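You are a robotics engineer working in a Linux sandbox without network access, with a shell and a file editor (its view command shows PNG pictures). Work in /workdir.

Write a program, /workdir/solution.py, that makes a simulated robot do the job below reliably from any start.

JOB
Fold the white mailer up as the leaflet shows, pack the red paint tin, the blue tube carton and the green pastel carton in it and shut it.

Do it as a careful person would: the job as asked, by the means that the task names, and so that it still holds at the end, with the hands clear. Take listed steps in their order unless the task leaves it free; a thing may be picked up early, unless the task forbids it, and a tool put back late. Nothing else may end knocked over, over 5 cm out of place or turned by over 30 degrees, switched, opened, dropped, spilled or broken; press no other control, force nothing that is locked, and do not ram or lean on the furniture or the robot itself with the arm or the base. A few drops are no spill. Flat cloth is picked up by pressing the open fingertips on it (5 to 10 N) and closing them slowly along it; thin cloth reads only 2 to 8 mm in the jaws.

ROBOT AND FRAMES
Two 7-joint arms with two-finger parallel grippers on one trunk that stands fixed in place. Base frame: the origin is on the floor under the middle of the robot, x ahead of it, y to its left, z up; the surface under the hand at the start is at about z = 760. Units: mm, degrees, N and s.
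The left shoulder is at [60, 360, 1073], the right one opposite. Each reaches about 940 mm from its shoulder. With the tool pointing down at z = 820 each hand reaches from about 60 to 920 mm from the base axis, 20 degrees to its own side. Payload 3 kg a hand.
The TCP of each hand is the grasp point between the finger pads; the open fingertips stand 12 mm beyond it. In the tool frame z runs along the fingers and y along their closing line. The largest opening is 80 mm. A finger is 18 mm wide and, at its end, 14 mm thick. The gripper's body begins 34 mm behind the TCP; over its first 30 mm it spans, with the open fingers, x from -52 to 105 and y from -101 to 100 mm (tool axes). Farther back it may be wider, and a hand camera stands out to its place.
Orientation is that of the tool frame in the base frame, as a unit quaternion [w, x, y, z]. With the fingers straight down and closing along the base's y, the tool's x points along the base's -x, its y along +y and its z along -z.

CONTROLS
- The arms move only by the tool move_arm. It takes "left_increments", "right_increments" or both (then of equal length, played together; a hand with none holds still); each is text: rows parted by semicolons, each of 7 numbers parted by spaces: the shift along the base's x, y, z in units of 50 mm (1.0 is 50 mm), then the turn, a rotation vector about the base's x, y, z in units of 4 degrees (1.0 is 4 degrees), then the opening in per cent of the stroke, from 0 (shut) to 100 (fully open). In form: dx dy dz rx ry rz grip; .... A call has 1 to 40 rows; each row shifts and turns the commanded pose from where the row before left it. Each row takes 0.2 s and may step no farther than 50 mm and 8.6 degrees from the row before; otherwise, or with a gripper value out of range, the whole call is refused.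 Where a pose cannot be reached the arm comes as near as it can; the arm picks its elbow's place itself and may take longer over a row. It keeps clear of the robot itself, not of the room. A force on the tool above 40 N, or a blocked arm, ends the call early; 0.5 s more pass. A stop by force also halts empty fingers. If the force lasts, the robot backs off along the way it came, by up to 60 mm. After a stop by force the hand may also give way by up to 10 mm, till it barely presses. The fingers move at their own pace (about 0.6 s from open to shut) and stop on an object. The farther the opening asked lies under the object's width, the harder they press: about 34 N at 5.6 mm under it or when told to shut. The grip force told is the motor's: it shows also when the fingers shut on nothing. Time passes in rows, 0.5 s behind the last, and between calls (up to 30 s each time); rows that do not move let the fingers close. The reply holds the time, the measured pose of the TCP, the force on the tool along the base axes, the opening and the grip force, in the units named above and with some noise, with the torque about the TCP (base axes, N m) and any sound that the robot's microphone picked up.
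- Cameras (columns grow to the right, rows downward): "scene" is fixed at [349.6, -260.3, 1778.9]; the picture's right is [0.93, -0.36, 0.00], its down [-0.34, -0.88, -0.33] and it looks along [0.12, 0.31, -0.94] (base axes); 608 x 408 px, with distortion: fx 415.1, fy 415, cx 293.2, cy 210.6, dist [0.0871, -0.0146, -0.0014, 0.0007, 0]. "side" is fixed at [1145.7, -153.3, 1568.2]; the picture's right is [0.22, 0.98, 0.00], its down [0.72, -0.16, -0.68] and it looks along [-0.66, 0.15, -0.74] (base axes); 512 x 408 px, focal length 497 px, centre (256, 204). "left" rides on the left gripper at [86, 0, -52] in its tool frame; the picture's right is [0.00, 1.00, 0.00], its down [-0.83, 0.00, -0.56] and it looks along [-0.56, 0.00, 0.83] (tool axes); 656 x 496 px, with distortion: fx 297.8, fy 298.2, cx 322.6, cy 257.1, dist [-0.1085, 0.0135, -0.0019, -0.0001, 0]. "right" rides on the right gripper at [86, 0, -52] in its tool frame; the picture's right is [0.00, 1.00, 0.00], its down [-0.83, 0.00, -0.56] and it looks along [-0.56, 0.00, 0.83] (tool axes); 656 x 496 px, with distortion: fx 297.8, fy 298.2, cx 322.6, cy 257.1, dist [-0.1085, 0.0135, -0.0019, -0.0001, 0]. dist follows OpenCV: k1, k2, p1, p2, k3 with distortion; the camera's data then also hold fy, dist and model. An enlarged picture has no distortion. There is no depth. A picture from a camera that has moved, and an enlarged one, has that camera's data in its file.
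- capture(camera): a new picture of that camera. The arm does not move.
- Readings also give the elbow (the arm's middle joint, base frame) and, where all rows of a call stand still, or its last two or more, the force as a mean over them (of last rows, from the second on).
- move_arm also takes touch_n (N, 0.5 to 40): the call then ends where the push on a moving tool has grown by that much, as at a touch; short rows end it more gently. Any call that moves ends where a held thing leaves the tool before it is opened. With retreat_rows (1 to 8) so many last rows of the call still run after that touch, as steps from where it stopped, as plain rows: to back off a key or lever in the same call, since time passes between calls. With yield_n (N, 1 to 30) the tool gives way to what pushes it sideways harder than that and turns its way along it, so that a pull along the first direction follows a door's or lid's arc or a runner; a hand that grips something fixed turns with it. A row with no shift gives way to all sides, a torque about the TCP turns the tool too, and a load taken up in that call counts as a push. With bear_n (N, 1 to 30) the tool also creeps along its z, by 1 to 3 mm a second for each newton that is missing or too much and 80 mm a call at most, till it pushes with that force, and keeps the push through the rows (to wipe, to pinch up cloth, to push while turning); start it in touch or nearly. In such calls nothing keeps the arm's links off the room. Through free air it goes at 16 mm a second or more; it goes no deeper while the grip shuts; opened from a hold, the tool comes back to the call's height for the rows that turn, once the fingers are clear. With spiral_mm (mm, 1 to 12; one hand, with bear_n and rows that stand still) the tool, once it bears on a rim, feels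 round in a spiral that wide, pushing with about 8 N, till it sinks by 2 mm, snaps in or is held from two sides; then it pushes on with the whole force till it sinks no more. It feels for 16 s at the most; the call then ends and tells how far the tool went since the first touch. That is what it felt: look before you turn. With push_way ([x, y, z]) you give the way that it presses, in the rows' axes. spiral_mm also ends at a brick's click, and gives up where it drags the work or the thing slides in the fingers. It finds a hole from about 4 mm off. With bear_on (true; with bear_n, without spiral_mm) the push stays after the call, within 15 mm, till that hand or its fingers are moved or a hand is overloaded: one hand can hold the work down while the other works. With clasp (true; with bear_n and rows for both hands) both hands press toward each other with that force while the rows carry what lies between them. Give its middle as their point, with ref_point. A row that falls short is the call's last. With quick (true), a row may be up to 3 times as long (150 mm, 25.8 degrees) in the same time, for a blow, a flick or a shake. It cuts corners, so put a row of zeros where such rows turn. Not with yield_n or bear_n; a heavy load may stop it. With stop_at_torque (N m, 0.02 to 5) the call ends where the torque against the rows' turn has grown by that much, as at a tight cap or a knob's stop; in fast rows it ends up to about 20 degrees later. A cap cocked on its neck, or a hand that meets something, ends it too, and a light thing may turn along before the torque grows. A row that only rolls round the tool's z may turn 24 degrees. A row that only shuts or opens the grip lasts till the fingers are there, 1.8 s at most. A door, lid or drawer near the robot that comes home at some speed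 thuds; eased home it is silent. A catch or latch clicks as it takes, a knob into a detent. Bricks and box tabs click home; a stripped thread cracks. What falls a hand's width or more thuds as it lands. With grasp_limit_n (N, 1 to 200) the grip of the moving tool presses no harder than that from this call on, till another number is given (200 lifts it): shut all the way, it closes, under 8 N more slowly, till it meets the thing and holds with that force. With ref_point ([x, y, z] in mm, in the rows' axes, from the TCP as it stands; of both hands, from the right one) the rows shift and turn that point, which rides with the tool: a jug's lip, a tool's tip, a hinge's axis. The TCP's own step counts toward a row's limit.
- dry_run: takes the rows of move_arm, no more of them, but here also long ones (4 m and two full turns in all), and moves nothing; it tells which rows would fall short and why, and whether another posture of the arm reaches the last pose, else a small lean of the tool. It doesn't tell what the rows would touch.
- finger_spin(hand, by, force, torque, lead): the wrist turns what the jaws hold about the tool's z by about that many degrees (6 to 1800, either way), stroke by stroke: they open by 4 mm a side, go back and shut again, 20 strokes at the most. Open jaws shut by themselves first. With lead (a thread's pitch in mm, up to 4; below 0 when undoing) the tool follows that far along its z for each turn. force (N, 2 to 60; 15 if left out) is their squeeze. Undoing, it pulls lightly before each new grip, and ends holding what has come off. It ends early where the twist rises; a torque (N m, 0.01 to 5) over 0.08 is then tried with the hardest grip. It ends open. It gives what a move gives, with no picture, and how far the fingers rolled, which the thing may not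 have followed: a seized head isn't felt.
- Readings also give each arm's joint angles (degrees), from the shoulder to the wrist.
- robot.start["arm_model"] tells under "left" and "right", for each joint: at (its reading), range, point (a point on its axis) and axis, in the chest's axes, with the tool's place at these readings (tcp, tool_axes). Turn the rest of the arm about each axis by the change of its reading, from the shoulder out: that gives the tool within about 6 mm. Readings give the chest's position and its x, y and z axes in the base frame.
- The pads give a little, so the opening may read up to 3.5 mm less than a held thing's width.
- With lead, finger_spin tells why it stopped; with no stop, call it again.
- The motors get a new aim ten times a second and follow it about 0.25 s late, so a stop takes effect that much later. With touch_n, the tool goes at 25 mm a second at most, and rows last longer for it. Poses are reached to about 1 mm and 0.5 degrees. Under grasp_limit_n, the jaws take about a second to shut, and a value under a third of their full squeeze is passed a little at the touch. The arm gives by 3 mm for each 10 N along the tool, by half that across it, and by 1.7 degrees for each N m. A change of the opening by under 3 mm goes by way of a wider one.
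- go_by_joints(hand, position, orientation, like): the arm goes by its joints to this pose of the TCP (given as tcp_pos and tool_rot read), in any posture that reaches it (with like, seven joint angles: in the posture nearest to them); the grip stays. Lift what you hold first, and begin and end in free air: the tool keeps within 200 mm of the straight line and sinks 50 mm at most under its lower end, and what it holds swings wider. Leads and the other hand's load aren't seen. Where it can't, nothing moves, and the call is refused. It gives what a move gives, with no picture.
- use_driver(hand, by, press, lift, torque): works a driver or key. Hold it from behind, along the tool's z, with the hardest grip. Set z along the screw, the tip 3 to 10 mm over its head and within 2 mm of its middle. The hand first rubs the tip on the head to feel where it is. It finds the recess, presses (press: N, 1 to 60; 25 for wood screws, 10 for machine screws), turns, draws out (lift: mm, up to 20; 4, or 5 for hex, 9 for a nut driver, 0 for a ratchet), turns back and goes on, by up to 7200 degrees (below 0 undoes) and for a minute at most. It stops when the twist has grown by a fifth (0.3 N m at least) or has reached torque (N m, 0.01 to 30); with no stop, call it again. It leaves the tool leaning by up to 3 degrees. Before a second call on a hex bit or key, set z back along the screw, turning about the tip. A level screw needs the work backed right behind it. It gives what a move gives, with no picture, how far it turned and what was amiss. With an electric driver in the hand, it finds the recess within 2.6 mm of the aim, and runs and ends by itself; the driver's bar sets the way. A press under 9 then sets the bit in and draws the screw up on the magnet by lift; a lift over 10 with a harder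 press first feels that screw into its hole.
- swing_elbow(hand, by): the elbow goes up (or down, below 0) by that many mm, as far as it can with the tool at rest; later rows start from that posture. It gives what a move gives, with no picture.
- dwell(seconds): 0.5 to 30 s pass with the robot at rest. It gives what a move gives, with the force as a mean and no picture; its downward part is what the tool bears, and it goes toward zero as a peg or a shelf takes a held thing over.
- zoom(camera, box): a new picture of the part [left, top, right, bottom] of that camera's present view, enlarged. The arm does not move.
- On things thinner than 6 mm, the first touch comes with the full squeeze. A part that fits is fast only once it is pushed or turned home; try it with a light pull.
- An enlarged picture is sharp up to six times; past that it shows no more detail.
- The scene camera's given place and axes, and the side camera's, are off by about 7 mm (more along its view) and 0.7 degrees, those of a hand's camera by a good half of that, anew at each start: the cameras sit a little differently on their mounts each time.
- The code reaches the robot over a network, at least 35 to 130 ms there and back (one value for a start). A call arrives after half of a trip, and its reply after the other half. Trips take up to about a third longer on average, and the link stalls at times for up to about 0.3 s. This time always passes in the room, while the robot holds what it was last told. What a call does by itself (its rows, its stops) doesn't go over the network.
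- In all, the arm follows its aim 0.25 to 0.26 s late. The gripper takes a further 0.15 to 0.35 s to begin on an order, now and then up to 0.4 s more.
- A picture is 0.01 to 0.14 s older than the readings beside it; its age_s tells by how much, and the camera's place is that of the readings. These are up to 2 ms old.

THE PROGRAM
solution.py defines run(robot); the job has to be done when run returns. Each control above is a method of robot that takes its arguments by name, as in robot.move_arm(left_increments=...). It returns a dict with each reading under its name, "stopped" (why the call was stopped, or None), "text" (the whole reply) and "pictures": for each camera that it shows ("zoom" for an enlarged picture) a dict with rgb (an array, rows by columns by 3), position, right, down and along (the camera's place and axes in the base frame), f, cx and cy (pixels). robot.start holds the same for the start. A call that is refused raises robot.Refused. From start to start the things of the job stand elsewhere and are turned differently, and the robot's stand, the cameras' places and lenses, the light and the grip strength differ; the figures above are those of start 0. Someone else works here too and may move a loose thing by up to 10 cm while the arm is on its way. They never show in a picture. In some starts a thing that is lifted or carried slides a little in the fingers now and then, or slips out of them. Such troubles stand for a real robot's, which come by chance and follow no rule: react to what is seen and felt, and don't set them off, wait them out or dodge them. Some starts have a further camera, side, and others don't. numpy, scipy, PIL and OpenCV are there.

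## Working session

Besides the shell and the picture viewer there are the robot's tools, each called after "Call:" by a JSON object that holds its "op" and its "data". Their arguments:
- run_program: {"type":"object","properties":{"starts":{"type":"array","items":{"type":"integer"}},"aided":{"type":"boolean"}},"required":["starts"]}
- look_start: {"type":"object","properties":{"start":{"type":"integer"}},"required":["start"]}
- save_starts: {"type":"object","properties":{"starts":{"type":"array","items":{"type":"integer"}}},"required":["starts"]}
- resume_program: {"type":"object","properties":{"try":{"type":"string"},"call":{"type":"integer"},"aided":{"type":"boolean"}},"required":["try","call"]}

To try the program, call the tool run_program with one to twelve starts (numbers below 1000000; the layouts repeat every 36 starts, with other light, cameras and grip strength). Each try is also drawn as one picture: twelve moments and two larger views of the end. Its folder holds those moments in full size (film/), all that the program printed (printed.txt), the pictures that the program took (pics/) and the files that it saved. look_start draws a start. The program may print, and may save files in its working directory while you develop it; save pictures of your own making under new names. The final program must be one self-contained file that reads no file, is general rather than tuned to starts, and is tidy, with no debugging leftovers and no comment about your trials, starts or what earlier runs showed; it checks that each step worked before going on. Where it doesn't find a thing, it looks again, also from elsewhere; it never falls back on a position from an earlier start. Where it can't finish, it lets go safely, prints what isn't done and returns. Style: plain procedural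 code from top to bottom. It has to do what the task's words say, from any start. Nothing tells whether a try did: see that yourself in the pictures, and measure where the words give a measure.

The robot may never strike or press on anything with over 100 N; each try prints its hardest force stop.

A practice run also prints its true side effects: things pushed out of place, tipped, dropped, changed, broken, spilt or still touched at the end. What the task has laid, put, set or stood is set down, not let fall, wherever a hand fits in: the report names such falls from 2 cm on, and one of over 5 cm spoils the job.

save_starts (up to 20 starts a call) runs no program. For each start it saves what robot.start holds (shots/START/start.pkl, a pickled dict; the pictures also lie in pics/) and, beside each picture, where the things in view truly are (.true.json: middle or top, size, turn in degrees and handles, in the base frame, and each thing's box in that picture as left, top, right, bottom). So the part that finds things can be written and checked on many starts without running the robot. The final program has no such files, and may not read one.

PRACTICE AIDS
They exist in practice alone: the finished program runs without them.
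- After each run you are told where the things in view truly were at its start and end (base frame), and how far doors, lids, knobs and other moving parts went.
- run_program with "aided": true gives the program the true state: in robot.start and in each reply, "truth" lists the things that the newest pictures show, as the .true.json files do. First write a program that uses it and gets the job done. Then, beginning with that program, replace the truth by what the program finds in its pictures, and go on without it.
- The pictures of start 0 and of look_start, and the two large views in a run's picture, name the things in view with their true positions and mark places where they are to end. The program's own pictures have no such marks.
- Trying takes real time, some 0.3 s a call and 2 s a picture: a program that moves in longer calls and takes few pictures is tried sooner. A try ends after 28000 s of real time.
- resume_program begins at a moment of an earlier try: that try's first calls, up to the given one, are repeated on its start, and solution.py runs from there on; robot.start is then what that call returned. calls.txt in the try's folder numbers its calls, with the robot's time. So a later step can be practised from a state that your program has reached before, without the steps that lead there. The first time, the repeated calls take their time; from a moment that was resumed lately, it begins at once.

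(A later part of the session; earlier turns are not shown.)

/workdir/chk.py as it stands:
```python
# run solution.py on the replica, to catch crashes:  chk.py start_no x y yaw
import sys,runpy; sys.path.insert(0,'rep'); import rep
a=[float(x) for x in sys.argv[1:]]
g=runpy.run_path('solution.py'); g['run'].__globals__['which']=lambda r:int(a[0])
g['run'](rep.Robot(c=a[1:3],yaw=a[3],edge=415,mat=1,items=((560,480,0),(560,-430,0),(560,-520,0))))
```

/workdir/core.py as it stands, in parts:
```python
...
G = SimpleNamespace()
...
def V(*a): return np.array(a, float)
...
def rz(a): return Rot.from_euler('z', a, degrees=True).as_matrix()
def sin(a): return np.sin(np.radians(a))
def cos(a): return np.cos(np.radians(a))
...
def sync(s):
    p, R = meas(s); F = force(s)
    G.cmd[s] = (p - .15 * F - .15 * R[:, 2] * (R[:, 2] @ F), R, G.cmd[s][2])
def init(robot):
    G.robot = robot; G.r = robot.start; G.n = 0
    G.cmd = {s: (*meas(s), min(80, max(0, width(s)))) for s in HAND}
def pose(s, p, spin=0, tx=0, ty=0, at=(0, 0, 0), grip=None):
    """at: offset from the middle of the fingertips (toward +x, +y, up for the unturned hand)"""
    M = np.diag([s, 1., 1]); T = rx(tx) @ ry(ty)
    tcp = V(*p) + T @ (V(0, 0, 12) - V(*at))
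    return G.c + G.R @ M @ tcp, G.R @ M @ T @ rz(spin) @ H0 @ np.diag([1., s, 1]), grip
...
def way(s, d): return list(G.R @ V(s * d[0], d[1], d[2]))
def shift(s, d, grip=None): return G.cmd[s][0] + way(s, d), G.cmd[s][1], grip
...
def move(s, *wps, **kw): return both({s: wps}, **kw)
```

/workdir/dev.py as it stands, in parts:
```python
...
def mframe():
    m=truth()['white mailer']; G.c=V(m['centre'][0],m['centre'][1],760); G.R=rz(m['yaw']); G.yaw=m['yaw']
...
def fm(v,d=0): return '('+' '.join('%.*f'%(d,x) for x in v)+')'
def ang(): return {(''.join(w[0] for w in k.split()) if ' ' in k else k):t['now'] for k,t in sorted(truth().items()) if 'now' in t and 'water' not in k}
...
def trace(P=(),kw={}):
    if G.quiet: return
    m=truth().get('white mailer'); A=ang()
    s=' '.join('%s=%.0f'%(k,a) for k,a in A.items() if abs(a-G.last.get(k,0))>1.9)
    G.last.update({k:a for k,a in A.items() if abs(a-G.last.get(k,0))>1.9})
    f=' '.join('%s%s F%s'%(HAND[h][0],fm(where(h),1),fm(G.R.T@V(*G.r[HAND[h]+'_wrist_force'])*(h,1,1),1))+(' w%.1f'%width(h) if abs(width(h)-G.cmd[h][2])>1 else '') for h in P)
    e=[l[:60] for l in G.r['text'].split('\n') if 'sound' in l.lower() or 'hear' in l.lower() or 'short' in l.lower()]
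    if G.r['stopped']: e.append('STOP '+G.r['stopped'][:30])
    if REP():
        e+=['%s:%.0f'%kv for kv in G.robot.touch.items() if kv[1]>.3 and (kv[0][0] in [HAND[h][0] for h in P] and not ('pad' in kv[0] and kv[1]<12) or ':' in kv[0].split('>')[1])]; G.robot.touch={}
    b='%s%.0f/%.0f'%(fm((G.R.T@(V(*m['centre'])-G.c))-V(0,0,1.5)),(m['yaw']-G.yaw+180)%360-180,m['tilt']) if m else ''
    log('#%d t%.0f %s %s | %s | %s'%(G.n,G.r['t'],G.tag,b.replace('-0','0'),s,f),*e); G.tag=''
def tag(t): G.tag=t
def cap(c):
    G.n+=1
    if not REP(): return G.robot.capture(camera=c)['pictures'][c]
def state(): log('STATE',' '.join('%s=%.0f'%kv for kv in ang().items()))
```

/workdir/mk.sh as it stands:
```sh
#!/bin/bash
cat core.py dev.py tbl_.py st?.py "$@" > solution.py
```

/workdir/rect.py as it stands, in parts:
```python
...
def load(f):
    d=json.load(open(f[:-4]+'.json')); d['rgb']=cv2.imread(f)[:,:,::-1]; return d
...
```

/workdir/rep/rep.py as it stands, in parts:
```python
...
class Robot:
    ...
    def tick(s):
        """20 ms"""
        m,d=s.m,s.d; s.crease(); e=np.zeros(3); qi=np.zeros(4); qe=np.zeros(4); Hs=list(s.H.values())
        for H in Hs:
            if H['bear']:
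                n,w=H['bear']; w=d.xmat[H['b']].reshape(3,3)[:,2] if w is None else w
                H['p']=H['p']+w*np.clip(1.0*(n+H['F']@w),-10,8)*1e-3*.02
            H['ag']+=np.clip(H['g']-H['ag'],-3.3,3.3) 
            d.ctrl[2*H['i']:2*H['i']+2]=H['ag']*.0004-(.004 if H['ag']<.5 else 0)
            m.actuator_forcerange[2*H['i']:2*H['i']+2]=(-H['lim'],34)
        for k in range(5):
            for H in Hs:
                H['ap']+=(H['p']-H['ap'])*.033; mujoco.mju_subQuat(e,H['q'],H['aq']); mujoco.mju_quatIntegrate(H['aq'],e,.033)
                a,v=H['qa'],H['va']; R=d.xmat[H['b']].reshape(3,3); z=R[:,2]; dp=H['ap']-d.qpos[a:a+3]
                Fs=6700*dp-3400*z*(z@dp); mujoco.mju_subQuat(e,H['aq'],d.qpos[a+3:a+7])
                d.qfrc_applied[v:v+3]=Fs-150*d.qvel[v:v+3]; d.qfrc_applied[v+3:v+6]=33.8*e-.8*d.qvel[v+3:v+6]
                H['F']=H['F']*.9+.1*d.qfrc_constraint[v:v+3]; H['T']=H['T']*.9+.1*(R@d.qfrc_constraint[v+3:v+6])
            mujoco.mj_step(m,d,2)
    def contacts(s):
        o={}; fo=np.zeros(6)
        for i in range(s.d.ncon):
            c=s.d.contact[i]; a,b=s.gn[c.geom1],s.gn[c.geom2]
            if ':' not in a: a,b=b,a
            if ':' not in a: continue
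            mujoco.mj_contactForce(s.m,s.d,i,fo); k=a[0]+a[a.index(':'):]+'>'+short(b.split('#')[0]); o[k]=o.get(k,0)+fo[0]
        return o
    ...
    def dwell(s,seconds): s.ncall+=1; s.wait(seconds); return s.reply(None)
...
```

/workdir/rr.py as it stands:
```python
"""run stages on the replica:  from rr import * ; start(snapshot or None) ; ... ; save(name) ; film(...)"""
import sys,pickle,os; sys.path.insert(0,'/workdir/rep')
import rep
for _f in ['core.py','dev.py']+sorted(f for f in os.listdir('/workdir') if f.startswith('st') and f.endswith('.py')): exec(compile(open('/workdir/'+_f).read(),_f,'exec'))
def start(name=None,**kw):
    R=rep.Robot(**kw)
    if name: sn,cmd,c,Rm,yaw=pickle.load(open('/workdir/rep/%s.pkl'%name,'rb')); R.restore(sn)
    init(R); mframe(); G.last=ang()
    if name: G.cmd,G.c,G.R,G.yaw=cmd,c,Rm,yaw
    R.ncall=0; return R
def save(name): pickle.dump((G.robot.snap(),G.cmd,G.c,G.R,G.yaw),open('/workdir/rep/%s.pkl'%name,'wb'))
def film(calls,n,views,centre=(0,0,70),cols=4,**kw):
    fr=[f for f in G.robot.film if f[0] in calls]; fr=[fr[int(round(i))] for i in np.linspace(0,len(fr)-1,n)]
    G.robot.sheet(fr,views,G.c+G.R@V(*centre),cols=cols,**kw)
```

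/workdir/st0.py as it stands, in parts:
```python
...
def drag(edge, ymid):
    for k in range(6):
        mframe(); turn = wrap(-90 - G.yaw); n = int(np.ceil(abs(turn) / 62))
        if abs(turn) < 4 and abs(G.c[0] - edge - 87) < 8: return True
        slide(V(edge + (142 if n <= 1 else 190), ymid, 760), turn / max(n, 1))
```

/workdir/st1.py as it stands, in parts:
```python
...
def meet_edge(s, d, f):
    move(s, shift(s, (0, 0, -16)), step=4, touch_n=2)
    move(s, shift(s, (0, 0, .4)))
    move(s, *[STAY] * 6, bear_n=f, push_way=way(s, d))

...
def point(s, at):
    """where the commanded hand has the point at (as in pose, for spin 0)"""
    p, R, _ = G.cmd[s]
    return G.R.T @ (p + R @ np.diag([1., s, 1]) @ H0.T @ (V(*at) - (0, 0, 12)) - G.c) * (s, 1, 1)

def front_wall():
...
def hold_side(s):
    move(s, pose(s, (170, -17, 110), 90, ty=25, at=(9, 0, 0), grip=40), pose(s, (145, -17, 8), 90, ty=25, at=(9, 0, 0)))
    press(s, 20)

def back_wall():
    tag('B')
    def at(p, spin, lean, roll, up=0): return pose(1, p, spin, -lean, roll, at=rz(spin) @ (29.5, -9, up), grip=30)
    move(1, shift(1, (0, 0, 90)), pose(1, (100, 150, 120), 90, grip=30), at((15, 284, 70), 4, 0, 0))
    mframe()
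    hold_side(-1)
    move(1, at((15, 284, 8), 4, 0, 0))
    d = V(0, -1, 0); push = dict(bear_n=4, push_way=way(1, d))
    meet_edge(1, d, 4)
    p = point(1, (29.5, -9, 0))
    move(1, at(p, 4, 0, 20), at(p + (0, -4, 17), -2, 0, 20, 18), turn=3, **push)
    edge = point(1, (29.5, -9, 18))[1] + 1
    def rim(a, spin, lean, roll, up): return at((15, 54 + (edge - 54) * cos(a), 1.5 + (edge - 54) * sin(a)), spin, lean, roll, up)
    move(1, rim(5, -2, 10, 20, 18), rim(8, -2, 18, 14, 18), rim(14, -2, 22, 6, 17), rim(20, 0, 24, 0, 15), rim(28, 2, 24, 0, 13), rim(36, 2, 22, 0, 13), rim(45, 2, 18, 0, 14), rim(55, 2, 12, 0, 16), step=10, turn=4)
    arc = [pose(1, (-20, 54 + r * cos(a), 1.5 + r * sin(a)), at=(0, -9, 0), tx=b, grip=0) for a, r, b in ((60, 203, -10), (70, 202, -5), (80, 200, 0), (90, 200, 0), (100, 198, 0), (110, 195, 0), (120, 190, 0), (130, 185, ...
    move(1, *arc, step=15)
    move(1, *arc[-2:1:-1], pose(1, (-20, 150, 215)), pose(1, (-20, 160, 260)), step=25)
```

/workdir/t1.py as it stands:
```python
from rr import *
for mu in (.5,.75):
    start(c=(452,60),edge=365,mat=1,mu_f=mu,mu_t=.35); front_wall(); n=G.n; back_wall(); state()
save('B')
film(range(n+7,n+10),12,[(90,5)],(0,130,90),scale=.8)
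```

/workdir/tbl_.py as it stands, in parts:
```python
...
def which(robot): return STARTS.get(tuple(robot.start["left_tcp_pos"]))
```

```bash
cd /workdir; python3 - <<'E'
s=open('rep/rep.py').read()
s=s.replace("H['p']=H['p']+w*np.clip(1.0*(n+H['F']@w),-10,8)*1e-3*.02","H['p']=H['p']+w*(12 if -H['F']@w<.15 else np.clip(1.5*(n+H['F']@w),-10,8))*1e-3*.02")
open('rep/rep.py','w').write(s)
s=open('st1.py').read()
a=s.index("    move(1, rim(5,"); b=s.index("    arc = [pose(1, (-20, 54")
s=s[:a]+"""    push['bear_n'] = 2.5
    move(1, rim(5, -2, 10, 20, 18), rim(8, -2, 18, 14, 18), rim(14, -2, 22, 6, 17), rim(20, 0, 24, 0, 16), rim(28, 2, 24, 0, 15), rim(36, 2, 22, 0, 15), rim(45, 2, 18, 0, 15), rim(52, 2, 14, 0, 15), step=10, turn=4, **push)
"""+s[b:]
s=s.replace("((60, 203, -10), (70","((57, 206, -12), (62, 204, -10), (70")
open('st1.py','w').write(s)
E
python3 t1.py | cut -c1-200 | grep -v '^#[1-9] '
```

```text
#10 t29  (0 0 0)0/0 |  | r(-15.1 290.9 8.3) F(0.0 0.0 0.0)
#11 t30  (0 0 0)0/0 |  | r(-15.1 290.9 2.0) F(-0.0 -0.0 0.1) STOP touch
#12 t31  (-1 0 0)0/0 |  | r(-15.1 290.9 2.4) F(-0.0 -0.0 0.0)
#13 t33  (-1 0 0)0/0 |  | r(-14.9 281.0 2.4) F(1.2 3.3 -0.0)
#14 t35  (-1 -1 0)0/0 | bw=2 lid=3 | r(-18.2 278.3 12.6) F(2.1 4.2 0.0)
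#15 t41  (0 -2 0)-1/0 | bw=44 lid=11 tf=4 | r(-14.9 189.9 154.3) F(-0.4 1.4 0.0)
#16 t47  (0 -3 4)-2/2 | bw=125 llw=-20 low=-10 lwt=7 lid=32 rbe=-3 row=2 | r(-20.0 -86.0 103.2) F(0.2 3.0 3.1)
#17 t52  (0 -3 4)-1/2 | bw=129 llw=-16 lid=16 tf=0 | r(-20.0 159.7 259.8) F(0.0 0.0 0.0)
STATE bw=129 fw=85 lbe=0 lfe=-0 liw=0 llw=-16 low=-9 lwt=7 lid=16 rbe=-3 rfe=-0 riw=-0 rlw=0 row=2 rwt=0 tf=0
#10 t29  (0 0 0)0/0 |  | r(-15.1 290.9 8.3) F(0.0 0.0 0.0)
#11 t30  (0 0 0)0/0 |  | r(-15.1 290.9 2.0) F(-0.0 -0.0 0.1) STOP touch
#12 t31  (-1 0 0)0/0 |  | r(-15.1 290.9 2.4) F(-0.0 -0.0 0.0)
#13 t33  (-1 0 0)0/0 |  | r(-14.9 281.1 2.4) F(1.2 3.3 -0.0)
#14 t35  (-1 -1 0)0/0 | bw=3 lid=4 | r(-18.2 278.7 12.6) F(2.0 4.1 0.1) r:finN>tf:7
#15 t41  (-1 -2 0)-1/0 | bw=43 lid=11 tf=4 | r(-14.9 192.4 154.8) F(-0.4 1.7 0.4) r:finN>tf:3
#16 t47  (0 -3 4)-2/2 | bw=127 llw=-20 low=-10 lwt=7 lid=29 rbe=-3 row=2 | r(-20.0 -85.8 103.2) F(0.2 4.1 2.9)
#17 t52  (0 -3 4)-2/2 | bw=130 llw=-15 lid=14 tf=0 | r(-20.0 159.7 259.8) F(-0.0 0.0 0.0)
STATE bw=130 fw=86 lbe=0 lfe=-0 liw=0 llw=-15 low=-9 lwt=7 lid=14 rbe=-3 rfe=-0 riw=-0 rlw=0 row=2 rwt=0 tf=0
```

```bash
cd /workdir; sed -i "s/(kv\[0\]\[0\] in \[HAND\[h\]\[0\] for h in P\] and not/(not/; s/and not ('pad' in kv\[0\] and kv\[1\]<12) or/and not ('pad' in kv[0] and kv[1]<(12 if kv[0][0] in [HAND[h][0] for h in P] else 30)) or/" dev.py; grep -n "kv\[1\]" dev.py; cat > t1.py <<'E'
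from rr import *
start(c=(452,60),edge=365,mat=1,mu_f=.6,mu_t=.35); front_wall(); n=G.n; back_wall(); state()
save('B')
film(range(n+10,n+11),4,[(90,5),(0,15)],(0,0,90),scale=.9)
E
python3 t1.py | cut -c1-200 | tail -3
```

```text
23:        e+=['%s:%.0f'%kv for kv in G.robot.touch.items() if kv[1]>.3 and (not ('pad' in kv[0] and kv[1]<12) or ':' in kv[0].split('>')[1])]; G.robot.touch={}
#16 t47  (1 -3 4)-2/2 | bw=129 llw=-20 low=-9 lwt=7 lid=27 rbe=-3 row=2 | r(-19.9 -85.9 103.2) F(0.8 3.4 2.9) l:padN>low:28 l:block>llw:15
#17 t52  (1 -3 4)-2/2 | llw=-11 lid=12 tf=0 | r(-20.0 159.7 259.8) F(0.0 0.0 0.0) l:block>llw:13 l:padN>low:17 l:padP>lwt:13
STATE bw=128 fw=85 lbe=0 lfe=-0 liw=0 llw=-11 low=-9 lwt=7 lid=12 rbe=-3 rfe=-0 riw=-0 rlw=0 row=2 rwt=0 tf=0
```

View /workdir/v/o.png

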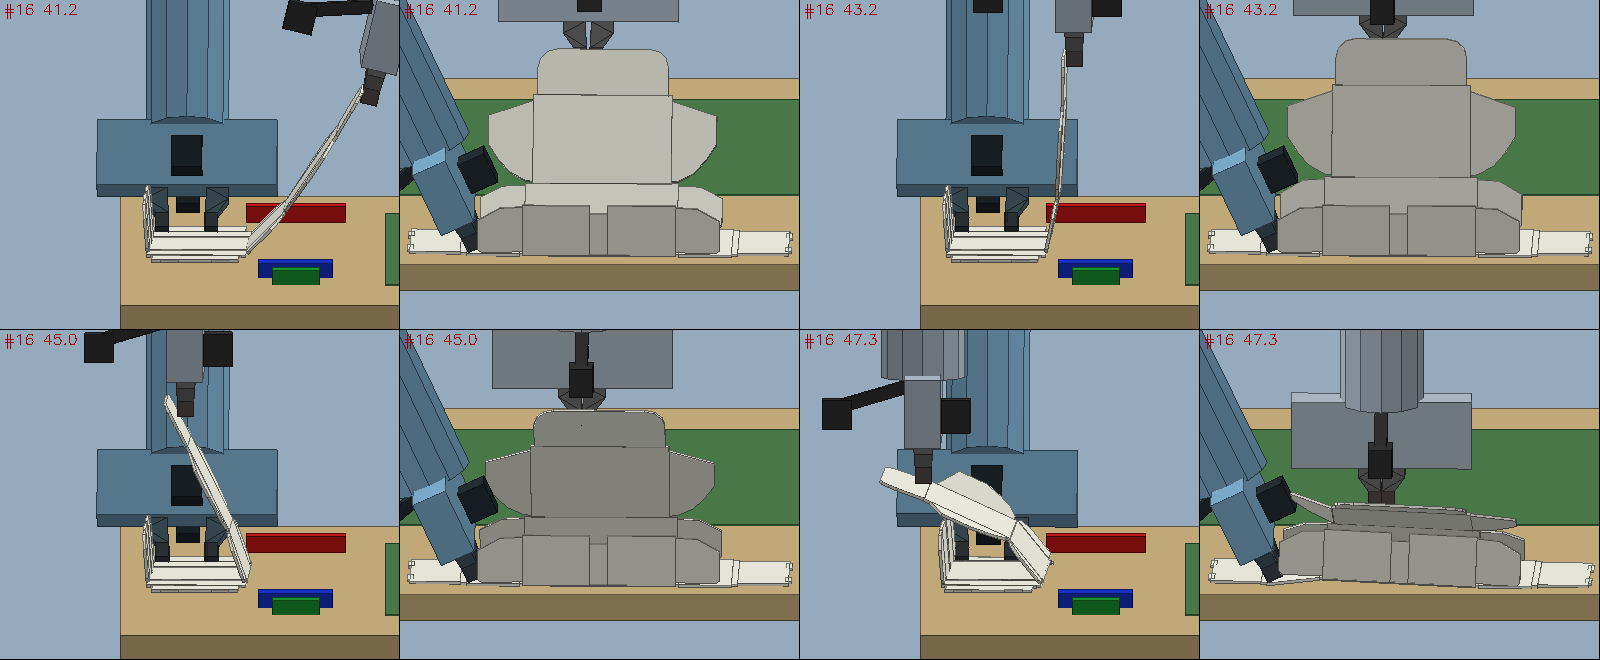

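```bash
cd /workdir; sed -i "s/pose(s, (170, -17, 110), 90, ty=25, at=(9, 0, 0), grip=40), pose(s, (145, -17, 8), 90, ty=25, at=(9, 0, 0))/pose(s, (190, -10, 110), 90, ty=24, at=(9, 0, 0), grip=40), pose(s, (168, -10, 8), 90, ty=24, at=(9, 0, 0))/" st1.py; python3 t1.py | cut -c1-200 | tail -6
```

```text
#13 t33  (-1 0 0)0/0 |  | r(-14.8 281.1 2.4) F(1.5 3.4 -0.0)
#14 t35  (-1 -2 0)-1/0 |  | r(-18.2 277.9 12.6) F(2.2 3.5 -0.0)
#15 t41  (0 -5 0)-2/0 |  | r(-14.8 177.7 154.1) F(0.0 0.0 0.0) l:padP>liw:12
#16 t47  (0 -5 0)-2/0 |  | r(-20.0 -87.8 102.2) F(0.0 0.0 0.0)
#17 t52  (0 -5 0)-2/0 |  | r(-20.0 158.3 259.7) F(0.0 0.0 0.0)
STATE bw=0 fw=85 lbe=-0 lfe=-0 liw=0 llw=0 low=-0 lwt=-0 lid=1 rbe=-0 rfe=-0 riw=0 rlw=-0 row=0 rwt=-0 tf=-0
```

```bash
cd /workdir; cat > t2.py <<'E'
from rr import *
R=start(c=(452,60),edge=365,mat=1,mu_f=.6,mu_t=.35); front_wall(); save('F')
import rep
o=R.frame
def fr():
    o()
    if R.ncall in(13,14,15) and fr.n<22:
        fr.n+=1; b=R.d.body('tuck flap'); e=b.xpos*1e3+b.xmat.reshape(3,3)@V(-40,53,0); e=G.R.T@(e-G.c)
        H=R.H['right']; p=G.R.T@(R.d.qpos[H['qa']:H['qa']+3]*1e3-G.c)
        print(R.ncall,fm(e,1),fm(p,1),fm(G.R.T@H['F'],1),{k:round(v,1) for k,v in R.contacts().items() if k[0]=='r'})
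fr.n=0
R.frame=fr; G.quiet=True; back_wall()
E
python3 t2.py | cut -c1-200 | tail -16
```

```text
13 (-40.4 270.1 4.5) (-14.8 281.0 14.4) (1.5 3.4 -0.0) {'r:padP>tf': np.float64(3.5)}
14 (-40.4 270.1 5.6) (-14.5 281.0 14.9) (0.9 4.0 -0.1) {'r:padP>tf': np.float64(4.0)}
14 (-40.3 269.9 8.2) (-13.9 280.9 16.1) (0.2 3.7 -0.1) {'r:padP>tf': np.float64(3.6)}
14 (-39.9 269.7 11.0) (-13.1 280.7 17.5) (-0.2 3.1 0.0) {'r:padP>tf': np.float64(2.9)}
14 (-39.5 269.3 13.9) (-12.3 280.4 18.8) (-0.5 2.8 0.1) {'r:padP>tf': np.float64(2.5)}
14 (-39.0 268.9 16.7) (-11.5 280.0 20.2) (-0.6 2.7 0.3) {'r:padP>tf': np.float64(2.5)}
14 (-38.4 268.4 19.6) (-10.7 279.6 21.5) (-0.8 2.4 0.1) {'r:padP>tf': np.float64(2.3)}
14 (-37.7 267.9 22.5) (-9.9 279.1 22.8) (-0.9 2.2 -0.1) {'r:padP>tf': np.float64(2.2)}
14 (-37.7 268.9 3.7) (-10.5 278.1 23.8) (0.5 1.1 -0.1) {}
14 (-37.7 269.0 4.5) (-12.3 277.4 24.0) (2.4 3.9 0.2) {'r:padN>tf': np.float64(6.4)}
14 (-38.1 268.6 4.5) (-14.1 277.9 23.9) (2.2 3.5 -0.0) {'r:padN>tf': np.float64(2.9)}
15 (-38.1 268.6 4.6) (-14.2 278.5 23.7) (1.6 3.6 -0.1) {'r:padN>tf': np.float64(4.1)}
15 (-38.0 268.6 5.5) (-14.1 279.5 24.0) (1.6 5.9 2.4) {'r:padN>mat': np.float64(2.5), 'r:padN>tf': np.float64(4.5)}
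15 (-37.9 268.5 6.5) (-14.0 280.7 24.3) (1.6 6.2 5.3) {'r:padN>mat': np.float64(4.6), 'r:padN>tf': np.float64(2.5)}
15 (-37.7 268.4 7.5) (-14.2 281.5 24.2) (1.4 5.3 1.2) {'r:padN>tf': np.float64(5.1)}
15 (-37.2 268.1 10.5) (-14.3 281.8 25.8) (1.6 5.2 -0.0) {'r:padN>tf': np.float64(5.0)}
```

```bash
cd /workdir; python3 - <<'E'
s=open('st1.py').read()
a=s.index("def back_wall"); b=s.index("    arc = [pose(1, (-20, 54")
s=s[:a]+'''def back_wall():
    tag('B')
    def at(p, spin, lean, roll, side, up=0): return pose(1, p, spin, -lean, roll, at=rz(spin) @ (29.5 * side, -9, up), grip=30)
    move(1, shift(1, (0, 0, 90)), pose(1, (100, 150, 120), 90, grip=30), at((-42, 281, 70), 5, 0, 0, -1))
    mframe()
    hold_side(-1)
    move(1, at((-42, 281, 8), 5, 0, 0, -1))
    d = V(0, -1, 0); push = dict(bear_n=4, push_way=way(1, d))
    meet_edge(1, d, 4)
    p = point(1, rz(5) @ (-29.5, -9, 0))
    move(1, at(p + (0, -1, 23), 5, 0, 20, -1), at(p + (0, -1.5, 25), 0, 18, 20, -1), at(p + (0, -1.5, 27), -2, 18, 20, -1), turn=3, **push)
    x, y, z = point(1, rz(-2) @ (29.5, -9, 18))
    def rim(a, spin, lean, roll, up): return at((x, 54 + (y - 53) * cos(a), 1.5 + (y - 53) * sin(a)), spin, lean, roll, 1, up)
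    push['bear_n'] = 2.5
    move(1, rim(9, -2, 20, 14, 18), rim(14, -2, 22, 6, 17), rim(20, 0, 24, 0, 16), rim(28, 2, 24, 0, 15), rim(36, 2, 22, 0, 15), rim(45, 2, 18, 0, 15), rim(52, 2, 14, 0, 15), step=10, turn=4, **push)
'''+s[b:]
open('st1.py','w').write(s)
E
cat > t1.py <<'E'
from rr import *
for mu in (.45,.6,.85):
    start('F',edge=365,mat=1,mu_f=mu,mu_t=.35); G.n=0; back_wall(); state()
save('B')
E
python3 t1.py | cut -c1-200 | grep -v '^#[1-7] '
```

```text
#8 t36  (-1 -2 0)-1/0 | bw=4 lid=5 tf=2 | r(-12.6 272.5 17.5) F(1.7 4.0 0.1) r:finN>tf:5
#9 t41  (-1 -2 0)-1/0 | bw=45 lid=11 tf=4 | r(-9.4 185.7 151.1) F(0.3 1.3 0.0) r:finN>tf:4 r:finP>tf:3
#10 t47  (0 -2 0)-1/0 | bw=142 lbe=-2 lid=6 rbe=-2 tf=1 | r(-20.0 -86.5 102.5) F(-0.0 0.1 0.8) r:finP>tf:1
#11 t52  (0 -2 0)-1/0 | bw=79 lbe=-0 lid=-0 rbe=-0 | r(-20.0 159.7 259.8) F(0.0 0.0 -0.0)
STATE bw=79 fw=85 lbe=-0 lfe=-0 liw=0 llw=-0 low=-0 lwt=-0 lid=-0 rbe=-0 rfe=-0 riw=0 rlw=-0 row=0 rwt=-0 tf=-0
#8 t36  (-1 -2 0)-1/0 | bw=4 lid=5 tf=2 | r(-12.6 272.6 17.5) F(1.7 4.0 0.1) r:finN>tf:5
#9 t41  (-1 -2 0)-1/0 | bw=45 lid=11 tf=4 | r(-9.4 185.7 151.2) F(0.3 1.3 0.0) r:finN>tf:4 r:finP>tf:3
#10 t47  (0 -2 0)-1/0 | bw=142 lbe=-2 lid=6 rbe=-2 tf=1 | r(-20.0 -86.5 102.6) F(-0.0 0.0 0.9) r:finP>tf:1
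#11 t52  (0 -2 0)-1/0 | bw=79 lbe=-0 lid=-0 rbe=-0 | r(-20.0 159.7 259.8) F(0.0 0.0 -0.0) r:finP>tf:1
STATE bw=79 fw=85 lbe=-0 lfe=-0 liw=0 llw=-0 low=-0 lwt=-0 lid=-0 rbe=-0 rfe=-0 riw=0 rlw=-0 row=0 rwt=-0 tf=-0
#8 t36  (-1 -2 0)-1/0 | bw=4 lid=5 tf=2 | r(-12.6 272.6 17.5) F(1.7 4.0 0.1) r:finN>tf:5
#9 t41  (-1 -2 0)-1/0 | bw=45 lid=11 tf=4 | r(-9.4 185.7 151.1) F(0.3 1.3 0.0) r:finN>tf:4 r:finP>tf:3
#10 t47  (0 -2 0)-1/0 | bw=142 lbe=-2 lid=7 rbe=-2 tf=1 | r(-20.0 -86.5 102.6) F(-0.1 -0.1 1.0) r:finP>tf:1
#11 t52  (0 -2 0)-1/0 | bw=79 lbe=-0 lid=-0 rbe=-0 | r(-20.0 159.7 259.8) F(0.0 0.0 -0.0)
STATE bw=79 fw=85 lbe=-0 lfe=-0 liw=0 llw=-0 low=-0 lwt=-0 lid=-0 rbe=-0 rfe=-0 riw=0 rlw=-0 row=0 rwt=-0 tf=-0
```

```bash
cd /workdir; cat > e6.py <<'E'
EDGE={1:315,3:415,12:372,13:465,27:424,0:365}
def run(robot):
    init(robot); k=which(robot); mframe(); drag(EDGE[k%36],G.c[1]); mframe(); front_wall(); back_wall(); state(); cap('scene')
E
./mk.sh e6.py; sed -i 's/edge=415/edge=365/' chk.py; python3 chk.py 0 513 66 -82 | tail -2 | cut -c1-200
```

```text
#22 t63  (0 -3 0)-1/0 | bw=79 lbe=-0 lid=-0 rbe=-0 | r(-20.0 159.7 259.8) F(0.0 0.0 -0.0)
STATE bw=79 fw=85 lbe=-0 lfe=-0 liw=0 llw=-0 low=-0 lwt=-0 lid=-0 rbe=-0 rfe=-0 riw=0 rlw=-0 row=0 rwt=-0 tf=-0
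```

Call:
{"op": "run_program", "data": {"starts": [0,1], "aided": true}}

```text
start 0: the program ran to its end; ended at 71 s after 28 calls; force stops 1, the hardest at 40 N; side effects: gift mailer left inner is still touched; picture: runs/021_start0/film.png
truly, at the start (base frame, mm): white mailer middle [513.0, 66.0, 762.0], turned -82.0 degrees; red paint tin middle [487.0, 376.0, 769.0], turned -70.0 degrees; white mailer inside top [517.0, 67.0, 764.0], turned -82.0 degrees; blue tube carton middle [555.0, -341.0, 768.0], turned -64.0 degrees; green pastel carton middle [587.0, -187.0, 768.0], turned -100.0 degrees; white mailer right inner wall middle [539.0, -115.0, 763.0], turned to -0.0 degrees (shut 90.0, open 0.0); white mailer right wall top middle [535.0, -83.0, 763.0], turned to -0.0 degrees (shut 90.0, open 0.0); white mailer left inner wall middle [487.0, 247.0, 762.0], turned to -0.0 degrees (shut 90.0, open 0.0); white mailer left wall top middle [492.0, 216.0, 762.0], turned to -0.0 degrees (shut 90.0, open 0.0); white mailer left back ear middle [579.0, 185.0, 763.0], turned to 0.0 degrees (shut 90.0, open 0.0); white mailer left outer wall middle [497.0, 183.0, 762.0], turned to -0.0 degrees (shut 90.0, open 0.0); white mailer right outer wall middle [530.0, -51.0, 763.0], turned to -0.0 degrees (shut 90.0, open 0.0); white mailer right back ear middle [610.0, -30.0, 763.0], turned to -0.0 degrees (shut 90.0, open 0.0); white mailer right front ear middle [447.0, -53.0, 762.0], turned to -0.0 degrees (shut 90.0, open 0.0); white mailer left lid wing middle [664.0, 187.0, 764.0], turned to 0.0 degrees (shut 90.0, open 0.0); white mailer left front ear middle [417.0, 162.0, 762.0], turned to 0.0 degrees (shut 90.0, open 0.0)
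truly, at the end (base frame, mm): white mailer middle [463.0, 66.0, 762.0], turned -90.0 degrees; red paint tin middle [487.0, 376.0, 769.0], turned -70.0 degrees; white mailer inside top [467.0, 66.0, 763.0], turned -90.0 degrees; blue tube carton middle [555.0, -341.0, 768.0], turned -64.0 degrees; green pastel carton middle [587.0, -187.0, 768.0], turned -100.0 degrees; white mailer left wall top middle [463.0, 217.0, 762.0], turned to -0.1 degrees (shut 90.0, open 0.0); white mailer left inner wall middle [463.0, 249.0, 761.0], turned to 0.1 degrees (shut 90.0, open 0.0); white mailer left outer wall middle [463.0, 184.0, 762.0], turned to 0.0 degrees (shut 90.0, open 0.0); white mailer left front ear middle [399.0, 175.0, 788.0], turned to -0.2 degrees (shut 90.0, open 0.0); white mailer left back ear middle [545.0, 175.0, 762.0], turned to 0.0 degrees (shut 90.0, open 0.0); white mailer front wall middle [399.0, 66.0, 789.0], turned to 70.0 degrees (shut 90.0, open 0.0); white mailer left lid wing middle [629.0, 165.0, 763.0], turned to 0.0 degrees (shut 90.0, open 0.0); white mailer back wall middle [547.0, 67.0, 762.0], turned to 0.7 degrees (shut 90.0, open 0.0); white mailer lid middle [629.0, 67.0, 763.0], turned to 0.3 degrees (shut 90.0, open 0.0); white mailer right front ear middle [400.0, -43.0, 788.0], turned to -0.2 degrees (shut 90.0, open 0.0); white mailer tuck flap middle [707.0, 67.0, 764.0], turned to -0.0 degrees (shut 90.0, open 0.0)
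truly, parts that move: white mailer right inner wall turns from 90 (shut) to 0 (open) degrees: -0 at the start, -0 to 0.5 on the way, 0.1 at the end; white mailer right wall top turns from 90 (shut) to 0 (open) degrees: -0 at the start, -0.1 to 0.4 on the way, 0.4 at the end; white mailer left inner wall turns from 90 (shut) to 0 (open) degrees: -0 at the start, -0 to 0.3 on the way, 0.1 at the end; white mailer left wall top turns from 90 (shut) to 0 (open) degrees: -0 at the start, -0.3 to -0 on the way, -0.1 at the end; white mailer left back ear turns from 90 (shut) to 0 (open) degrees: 0 at the start, 0 to 0 on the way, 0 at the end; white mailer left outer wall turns from 90 (shut) to 0 (open) degrees: -0 at the start, -0 to -0 on the way, 0 at the end; white mailer right outer wall turns from 90 (shut) to 0 (open) degrees: -0 at the start, -0.7 to -0 on the way, -0 at the end; white mailer right back ear turns from 90 (shut) to 0 (open) degrees: -0 at the start, -0 to 0.1 on the way, 0.1 at the end

start 1: the program ran to its end; ended at 73 s after 29 calls; force stops 0; side effects: gift mailer flap is still touched; gift mailer left inner is still touched; picture: runs/021_start1/film.png
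truly, at the start (base frame, mm): white mailer middle [452.0, 85.0, 762.0], turned -53.0 degrees; red paint tin middle [479.0, 394.0, 769.0], turned 157.0 degrees; white mailer inside top [455.0, 87.0, 764.0], turned -53.0 degrees; blue tube carton middle [404.0, -209.0, 768.0], turned -29.0 degrees; green pastel carton middle [550.0, -384.0, 768.0], turned 176.0 degrees; watercolour set lid middle [734.0, -325.0, 779.0], turned to -0.0 degrees (shut 0.0, open 184.0); pocket watercolour set middle [735.0, -325.0, 768.0], turned -86.0 degrees; white mailer lid middle [584.0, 185.0, 763.0], turned to -0.0 degrees (shut 90.0, open 0.0); white mailer left lid wing middle [525.0, 264.0, 763.0], turned to -0.0 degrees (shut 90.0, open 0.0); white mailer tuck flap middle [647.0, 232.0, 764.0], turned to -0.0 degrees (shut 90.0, open 0.0); white mailer back wall middle [519.0, 135.0, 763.0], turned to 0.0 degrees (shut 90.0, open 0.0); white mailer right inner wall middle [562.0, -61.0, 763.0], turned to 0.0 degrees (shut 90.0, open 0.0); white mailer left back ear middle [452.0, 221.0, 762.0], turned to 0.0 degrees (shut 90.0, open 0.0); white mailer right lid wing middle [644.0, 106.0, 764.0], turned to 0.0 degrees (shut 90.0, open 0.0); white mailer right wall top middle [543.0, -36.0, 763.0], turned to 0.0 degrees (shut 90.0, open 0.0); empty half pan middle [695.0, -435.0, 767.0], turned -108.0 degrees
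truly, at the end (base frame, mm): white mailer middle [397.0, 85.0, 762.0], turned -94.0 degrees; red paint tin middle [479.0, 394.0, 769.0], turned 157.0 degrees; white mailer inside top [401.0, 85.0, 763.0], turned -94.0 degrees; blue tube carton middle [404.0, -209.0, 768.0], turned -29.0 degrees; green pastel carton middle [550.0, -384.0, 768.0], turned 176.0 degrees; white mailer left wall top middle [407.0, 236.0, 761.0], turned to -0.7 degrees (shut 90.0, open 0.0); white mailer left inner wall middle [409.0, 268.0, 761.0], turned to 0.8 degrees (shut 90.0, open 0.0); white mailer tuck flap middle [486.0, 81.0, 936.0], turned to 5.4 degrees (shut 90.0, open 0.0); white mailer left outer wall middle [405.0, 203.0, 762.0], turned to 0.3 degrees (shut 90.0, open 0.0); white mailer left front ear middle [340.0, 198.0, 788.0], turned to -0.5 degrees (shut 90.0, open 0.0); white mailer left back ear middle [477.0, 189.0, 782.0], turned to 0.8 degrees (shut 90.0, open 0.0); white mailer lid middle [490.0, 80.0, 858.0], turned to 43.7 degrees (shut 90.0, open 0.0); white mailer left lid wing middle [496.0, 178.0, 858.0], turned to 0.0 degrees (shut 90.0, open 0.0); white mailer right lid wing middle [484.0, -18.0, 859.0], turned to 0.1 degrees (shut 90.0, open 0.0); white mailer front wall middle [333.0, 89.0, 789.0], turned to 69.8 degrees (shut 90.0, open 0.0); white mailer back wall middle [471.0, 81.0, 784.0], turned to 47.4 degrees (shut 90.0, open 0.0)
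truly, parts that move: watercolour set lid turns from 0 (shut) to 184 (open) degrees: -0 at the start, -0 to -0 on the way, -0 at the end; white mailer lid turns from 90 (shut) to 0 (open) degrees: -0 at the start, -0 to 43.8 on the way, 43.7 at the end; white mailer left lid wing turns from 90 (shut) to 0 (open) degrees: -0 at the start, -0.9 to -0 on the way, 0 at the end; white mailer tuck flap turns from 90 (shut) to 0 (open) degrees: -0 at the start, -0 to 5.4 on the way, 5.4 at the end; white mailer back wall turns from 90 (shut) to 0 (open) degrees: 0 at the start, -1.7 to 47.4 on the way, 47.4 at the end; white mailer right inner wall turns from 90 (shut) to 0 (open) degrees: 0 at the start, 0 to 1.6 on the way, 0.1 at the end; white mailer left back ear turns from 90 (shut) to 0 (open) degrees: 0 at the start, 0 to 0.8 on the way, 0.8 at the end; white mailer right lid wing turns from 90 (shut) to 0 (open) degrees: 0 at the start, 0 to 0.1 on the way, 0.1 at the end
```

```bash
cd /workdir; ./lg 2 190
```

```text
== /workdir/runs/021_start0
#5 t12  (-4 -46 0)-5/0 |  | r(170.7 -85.7 112.2) F(0.6 0.1 -0.4) l(185.2 -34.7 111.6) F(-0.1 -0.0 0.0)
#10 t21  (-2 -8 0)-1/0 |  | r(178.3 -25.2 110.3) F(0.1 -0.4 0.1) l(183.4 -3.9 112.3) F(0.9 -0.2 -0.7)
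#11 t29 F (0 0 0)0/0 |  | r(77.0 26.8 6.9) F(0.4 0.4 0.0) l(49.7 -128.1 -13.7) F(-1.4 -1.0 -0.7)
#12 t31  (0 0 0)0/0 |  | r(76.9 26.8 3.2) F(3.5 -6.3 21.9)
#13 t33  (-1 1 0)-1/0 |  | l(50.7 -117.2 -13.1) F(1.9 -4.3 1.1)
#14 t36  (-1 3 0)-1/0 | fw=36 | l(50.9 -105.5 23.3) F(0.8 -4.0 -3.7)
#15 t39  (-1 3 0)-1/0 | fw=140 lfe=-10 rfe=-10 | l(48.2 -29.2 24.5) F(2.3 -8.9 8.3)
#16 t41  (-1 3 0)-1/0 | fw=70 lfe=-0 rfe=-0 | l(48.3 -107.0 89.0) F(-1.0 0.5 0.6)
#17 t47 B (-1 3 0)-2/0 |  | r(-2.4 278.5 71.1) F(-0.1 0.5 0.8) right hand out of reach, approached as far as the arm can: r
#18 t51  (0 0 0)0/0 |  | l(160.0 -9.7 9.6) F(0.7 1.1 0.3)
#19 t52  (0 0 0)0/0 |  | l(160.5 -9.8 7.0) F(-1.2 0.9 1.4) STOP stopped in row 2 (left hand): 
#20 t52  (-1 0 0)0/0 |  | r(-10.6 276.1 67.2) F(0.0 0.8 -0.2) right hand out of reach, approached as far as the arm can: r
#21 t54  (0 0 0)0/0 |  | r(-10.5 274.8 52.2) F(-0.2 -0.3 -1.0)
#22 t55  (0 0 0)0/0 |  | r(-10.6 274.7 52.2) F(-0.5 0.4 -0.6)
#23 t57  (-1 0 0)0/0 |  | r(-10.9 267.5 51.9) F(-0.1 -0.6 -0.2)
#24 t58  (-1 0 0)0/0 |  | r(-11.7 266.3 54.0) F(0.4 0.5 0.5) right hand out of reach, approached as far as the arm can: r
#25 t59  (0 0 0)0/0 |  | r(-11.0 263.9 44.1) F(-0.2 0.1 0.1) right hand out of reach, approached as far as the arm can: r
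#26 t67  (1 1 0)0/0 |  | r(-19.6 -85.8 102.2) F(0.2 -0.0 0.7)
#27 t71  (1 1 0)0/0 |  | r(-20.1 159.5 262.1) F(-0.7 0.1 -0.6)
STATE bw=1 fw=70 lbe=0 lfe=-0 liw=0 llw=0 low=0 lwt=-0 lid=0 rfe=-0 tf=-0
== /workdir/runs/021_start1
#6 t18  (-21 -35 0)-34/0 |  | r(99.1 -166.8 109.7) F(0.7 -0.8 0.2) l(5.3 161.6 113.1) F(0.1 -0.1 0.4)
#11 t26  (-3 -6 0)-2/0 |  | r(176.2 -19.1 109.5) F(-0.2 0.8 -0.7) l(183.5 3.7 112.4) F(-0.7 -0.1 -1.2)
#12 t33 F (0 0 0)0/0 |  | r(76.6 23.8 9.1) F(1.1 0.1 0.2) l(50.3 -130.9 -12.1) F(0.5 0.0 0.4)
#13 t35  (0 1 0)0/0 |  | r(76.4 24.3 2.9) F(5.3 -4.8 22.6)
#14 t37  (0 1 0)0/0 |  | l(50.6 -119.7 -12.0) F(0.3 -0.6 0.3)
#15 t40  (-1 3 0)-1/0 | fw=34 | l(51.4 -106.5 24.8) F(2.0 -3.8 -1.5)
#16 t44  (-1 4 0)-1/0 | fw=140 lfe=-8 rfe=-8 | l(48.8 -29.5 24.6) F(-1.0 -6.8 9.4)
#17 t46  (-1 4 0)-1/0 | fw=70 lfe=-0 rfe=-0 | l(50.0 -107.7 90.7) F(-0.5 1.2 -0.9)
#18 t52 B (-1 3 0)-1/0 |  | r(-10.1 290.9 68.0) F(1.4 0.1 0.3)
#19 t55  (0 0 0)0/0 |  | l(157.9 -7.7 9.0) F(0.7 0.1 -0.2)
#20 t57  (0 0 0)0/0 |  | l(158.2 -7.9 6.3) F(-0.3 -3.7 20.3)
#21 t59  (0 0 0)0/0 |  | r(-16.5 293.0 9.5) F(0.7 0.5 0.2)
#22 t60  (0 0 0)0/0 |  | r(-15.0 293.0 2.6) F(-0.4 -0.1 0.6) STOP stopped in row 4 (right hand):
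#23 t61  (0 0 0)0/0 |  | r(-14.8 292.6 2.7) F(0.4 -0.0 0.3)
#24 t63  (0 0 0)0/0 |  | r(-14.7 284.3 2.6) F(0.2 1.1 -0.2)
#25 t66  (0 -2 0)-1/0 | lid=5 | r(-12.3 273.8 18.2) F(3.3 6.4 0.3)
#26 t67  (0 -3 0)-1/0 |  | r(-12.0 270.0 24.0) F(-0.3 6.8 0.9) right hand out of reach, approached as far as the arm can: r
#27 t72  (0 -11 0)-4/0 | bw=47 lid=44 tf=5 | r(-22.4 87.9 198.6) F(0.5 0.8 0.3) right hand out of reach, approached as far as the arm can: r
#28 t73  (0 -11 0)-4/0 |  | r(-22.3 88.0 198.6) F(0.5 0.4 0.4) right hand out of reach, approached as far as the arm can: r
STATE bw=47 fw=70 lbe=1 lfe=-0 liw=1 llw=0 low=0 lwt=-1 lid=44 rlw=0 tf=5
```

```bash
cd /workdir; ls runs/021_start0 runs/021_start0/film; tail -14 runs/021_start0/calls.txt | cut -c1-300; python3 - <<'E'
import pickle,json
s=pickle.load(open('shots/0/start.pkl','rb')); print(json.dumps(s['arm_model'])[:2500]); print(s['text'][:200])
E
```

```text
runs/021_start0:
calls.txt
film
film.png
log.txt
pics
printed.txt
solution.py

runs/021_start0/film:
00_0s.png
01_10s.png
02_17s.png
03_29s.png
04_36s.png
05_41s.png
06_47s.png
07_53s.png
08_58s.png
09_67s.png
10_71s.png
11_71s.png
15 39.1 s move_arm
16 41.1 s move_arm
17 46.9 s move_arm
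18 50.6 s move_arm
19 51.5 s move_arm
20 52.5 s move_arm
21 54.0 s move_arm
22 54.9 s move_arm
23 56.7 s move_arm
24 57.7 s move_arm
25 58.9 s move_arm
26 67.0 s move_arm
27 71.4 s move_arm
28 71.5 s capture
{"left": {"at": [6.23, -10.6, 5.79, 129.0, 1.21, 61.56, 11.34], "range": [[-164.0, 164.0], [-99.0, 99.0], [-164.0, 164.0], [6.0, 174.0], [-164.0, 164.0], [-33.0, 179.0], [-209.0, 119.0]], "point": [[60.0, 360.0, 0.0], [60.0, 360.0, 0.0], [2.2, 366.3, 310.6], [81.5, 349.3, 325.7], [450.7, 273.4, 215.3], [450.7, 273.4, 215.3], [537.0, 256.1, 108.3]], "axis": [[0.0, 0.0, -1.0], [0.1086, 0.9941, 0.0], [0.1828, -0.02, -0.9829], [0.2065, 0.9783, 0.0185], [-0.8621, 0.173, 0.4763], [0.1967, 0.9805, -0.0001], [0.0001, 0.0, 1.0]], "slides": [false, false, false, false, false, false, false], "tcp": [537.0, 256.1, 8.3], "tool_axes": [[-1.0, 0.0001, 0.0001], [0.0001, 1.0, 0.0], [-0.0001, 0.0, -1.0]]}, "right": {"at": [13.66, -4.42, 5.04, 124.9, 0.45, 59.49, 18.47], "range": [[-164.0, 164.0], [-99.0, 99.0], [-164.0, 164.0], [6.0, 174.0], [-164.0, 164.0], [-33.0, 179.0], [-209.0, 119.0]], "point": [[60.0, -360.0, 0.0], [60.0, -360.0, 0.0], [36.4, -365.7, 315.1], [114.3, -339.4, 321.4], [467.6, -220.8, 197.6], [467.6, -220.8, 197.6], [551.1, -192.9, 90.6]], "axis": [[0.0, 0.0, 1.0], [-0.2361, 0.9717, 0.0], [-0.0748, -0.0182, 0.997], [-0.3203, 0.9473, -0.0068], [0.8173, 0.2727, -0.5076], [-0.3165, 0.9486, 0.0], [0.0001, 0.0, -1.0]], "slides": [false, false, false, false, false, false, false], "tcp": [551.1, -192.9, -9.4], "tool_axes": [[-1.0, 0.0002, -0.0001], [0.0002, 1.0, 0.0], [0.0001, 0.0, -1.0]]}}
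t: 0.0
left_tcp_pos: [537.0, 256.0, 1081.4]
left_tool_rot: [0.0, 0.0, 1.0, 0.0]
left_wrist_force: [0.6, -0.3, 0.3]
left_torque: [-0.02, -0.03, 0.03]
left_gripper_width: 80.1
left_finger_force: 0.1
lef
```

View /workdir/runs/021_start0/film.png

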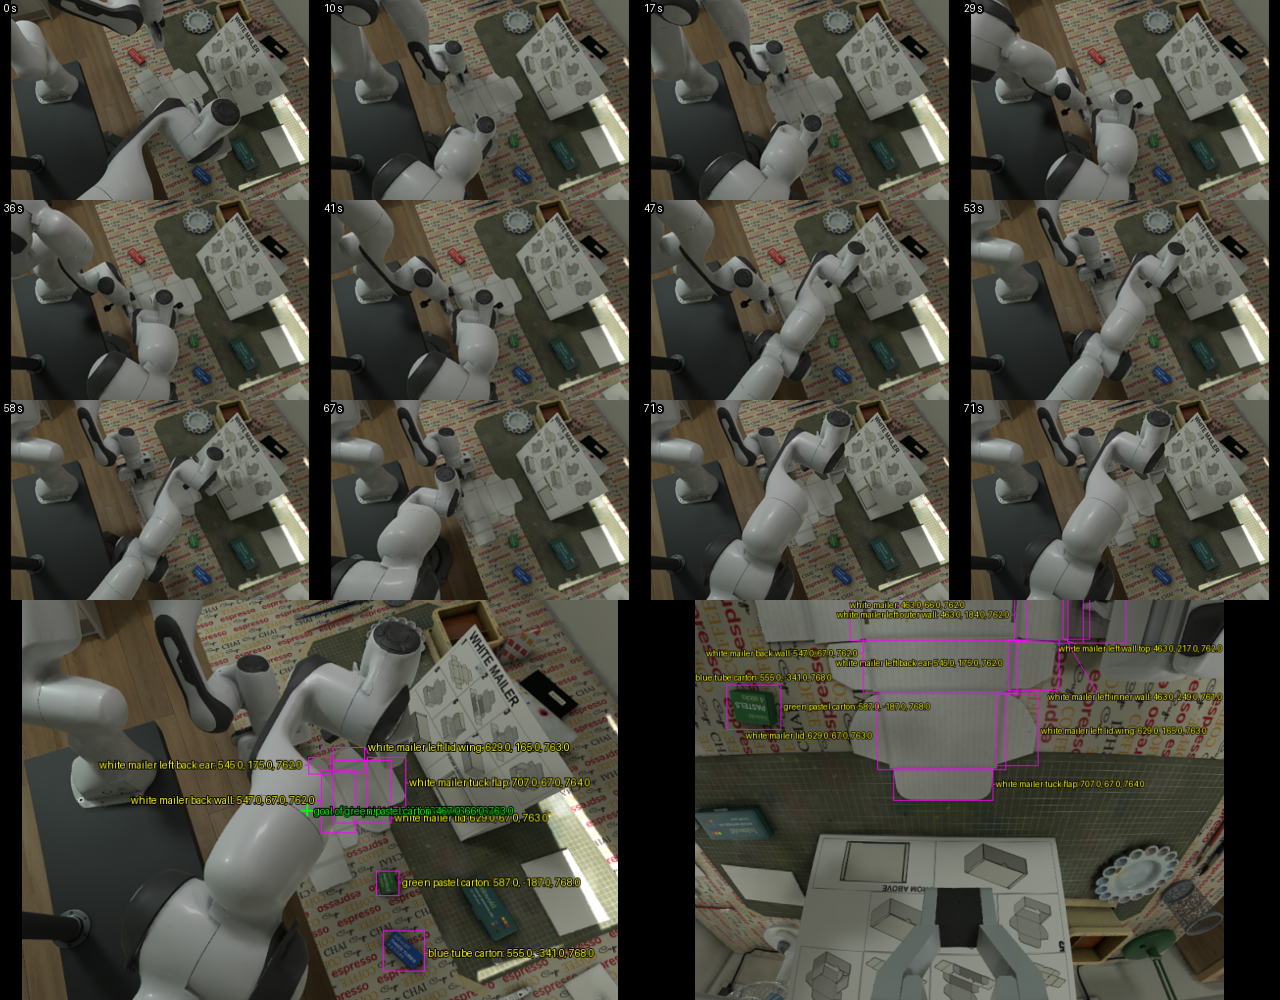

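```bash
cd /workdir
cat > e7.py <<'E'
def run(robot):
    init(robot); mframe(); G.last=ang(); sync(-1); G.cmd[-1]=(*G.cmd[-1][:2],0)
    def at(y, z, lean, up=0): return pose(-1, (50, y, z), tx=lean, at=(0, 9, up), grip=0)
    def out(): move(-1, at(-33, 38, 18), at(-55, 47, 18), at(-80, 40, 18), at(-92, 35, 18), step=15)
    def over(z=23): move(-1, *[at(*k) for k in ((-69, 44, 18), (-53, 43, 18), (-39, 36, 18), (-27, 30, 18), (-22, z, 18))], step=10)
    def wait(t): G.r=robot.dwell(seconds=t); tag('dwell%d'%t); trace([-1])
    wait(3); out(); wait(3); over(); out(); over(); out(); over(); wait(12); out(); over(19); out(); wait(10); state()
E
./mk.sh e7.py
```

```text
(no output)
```

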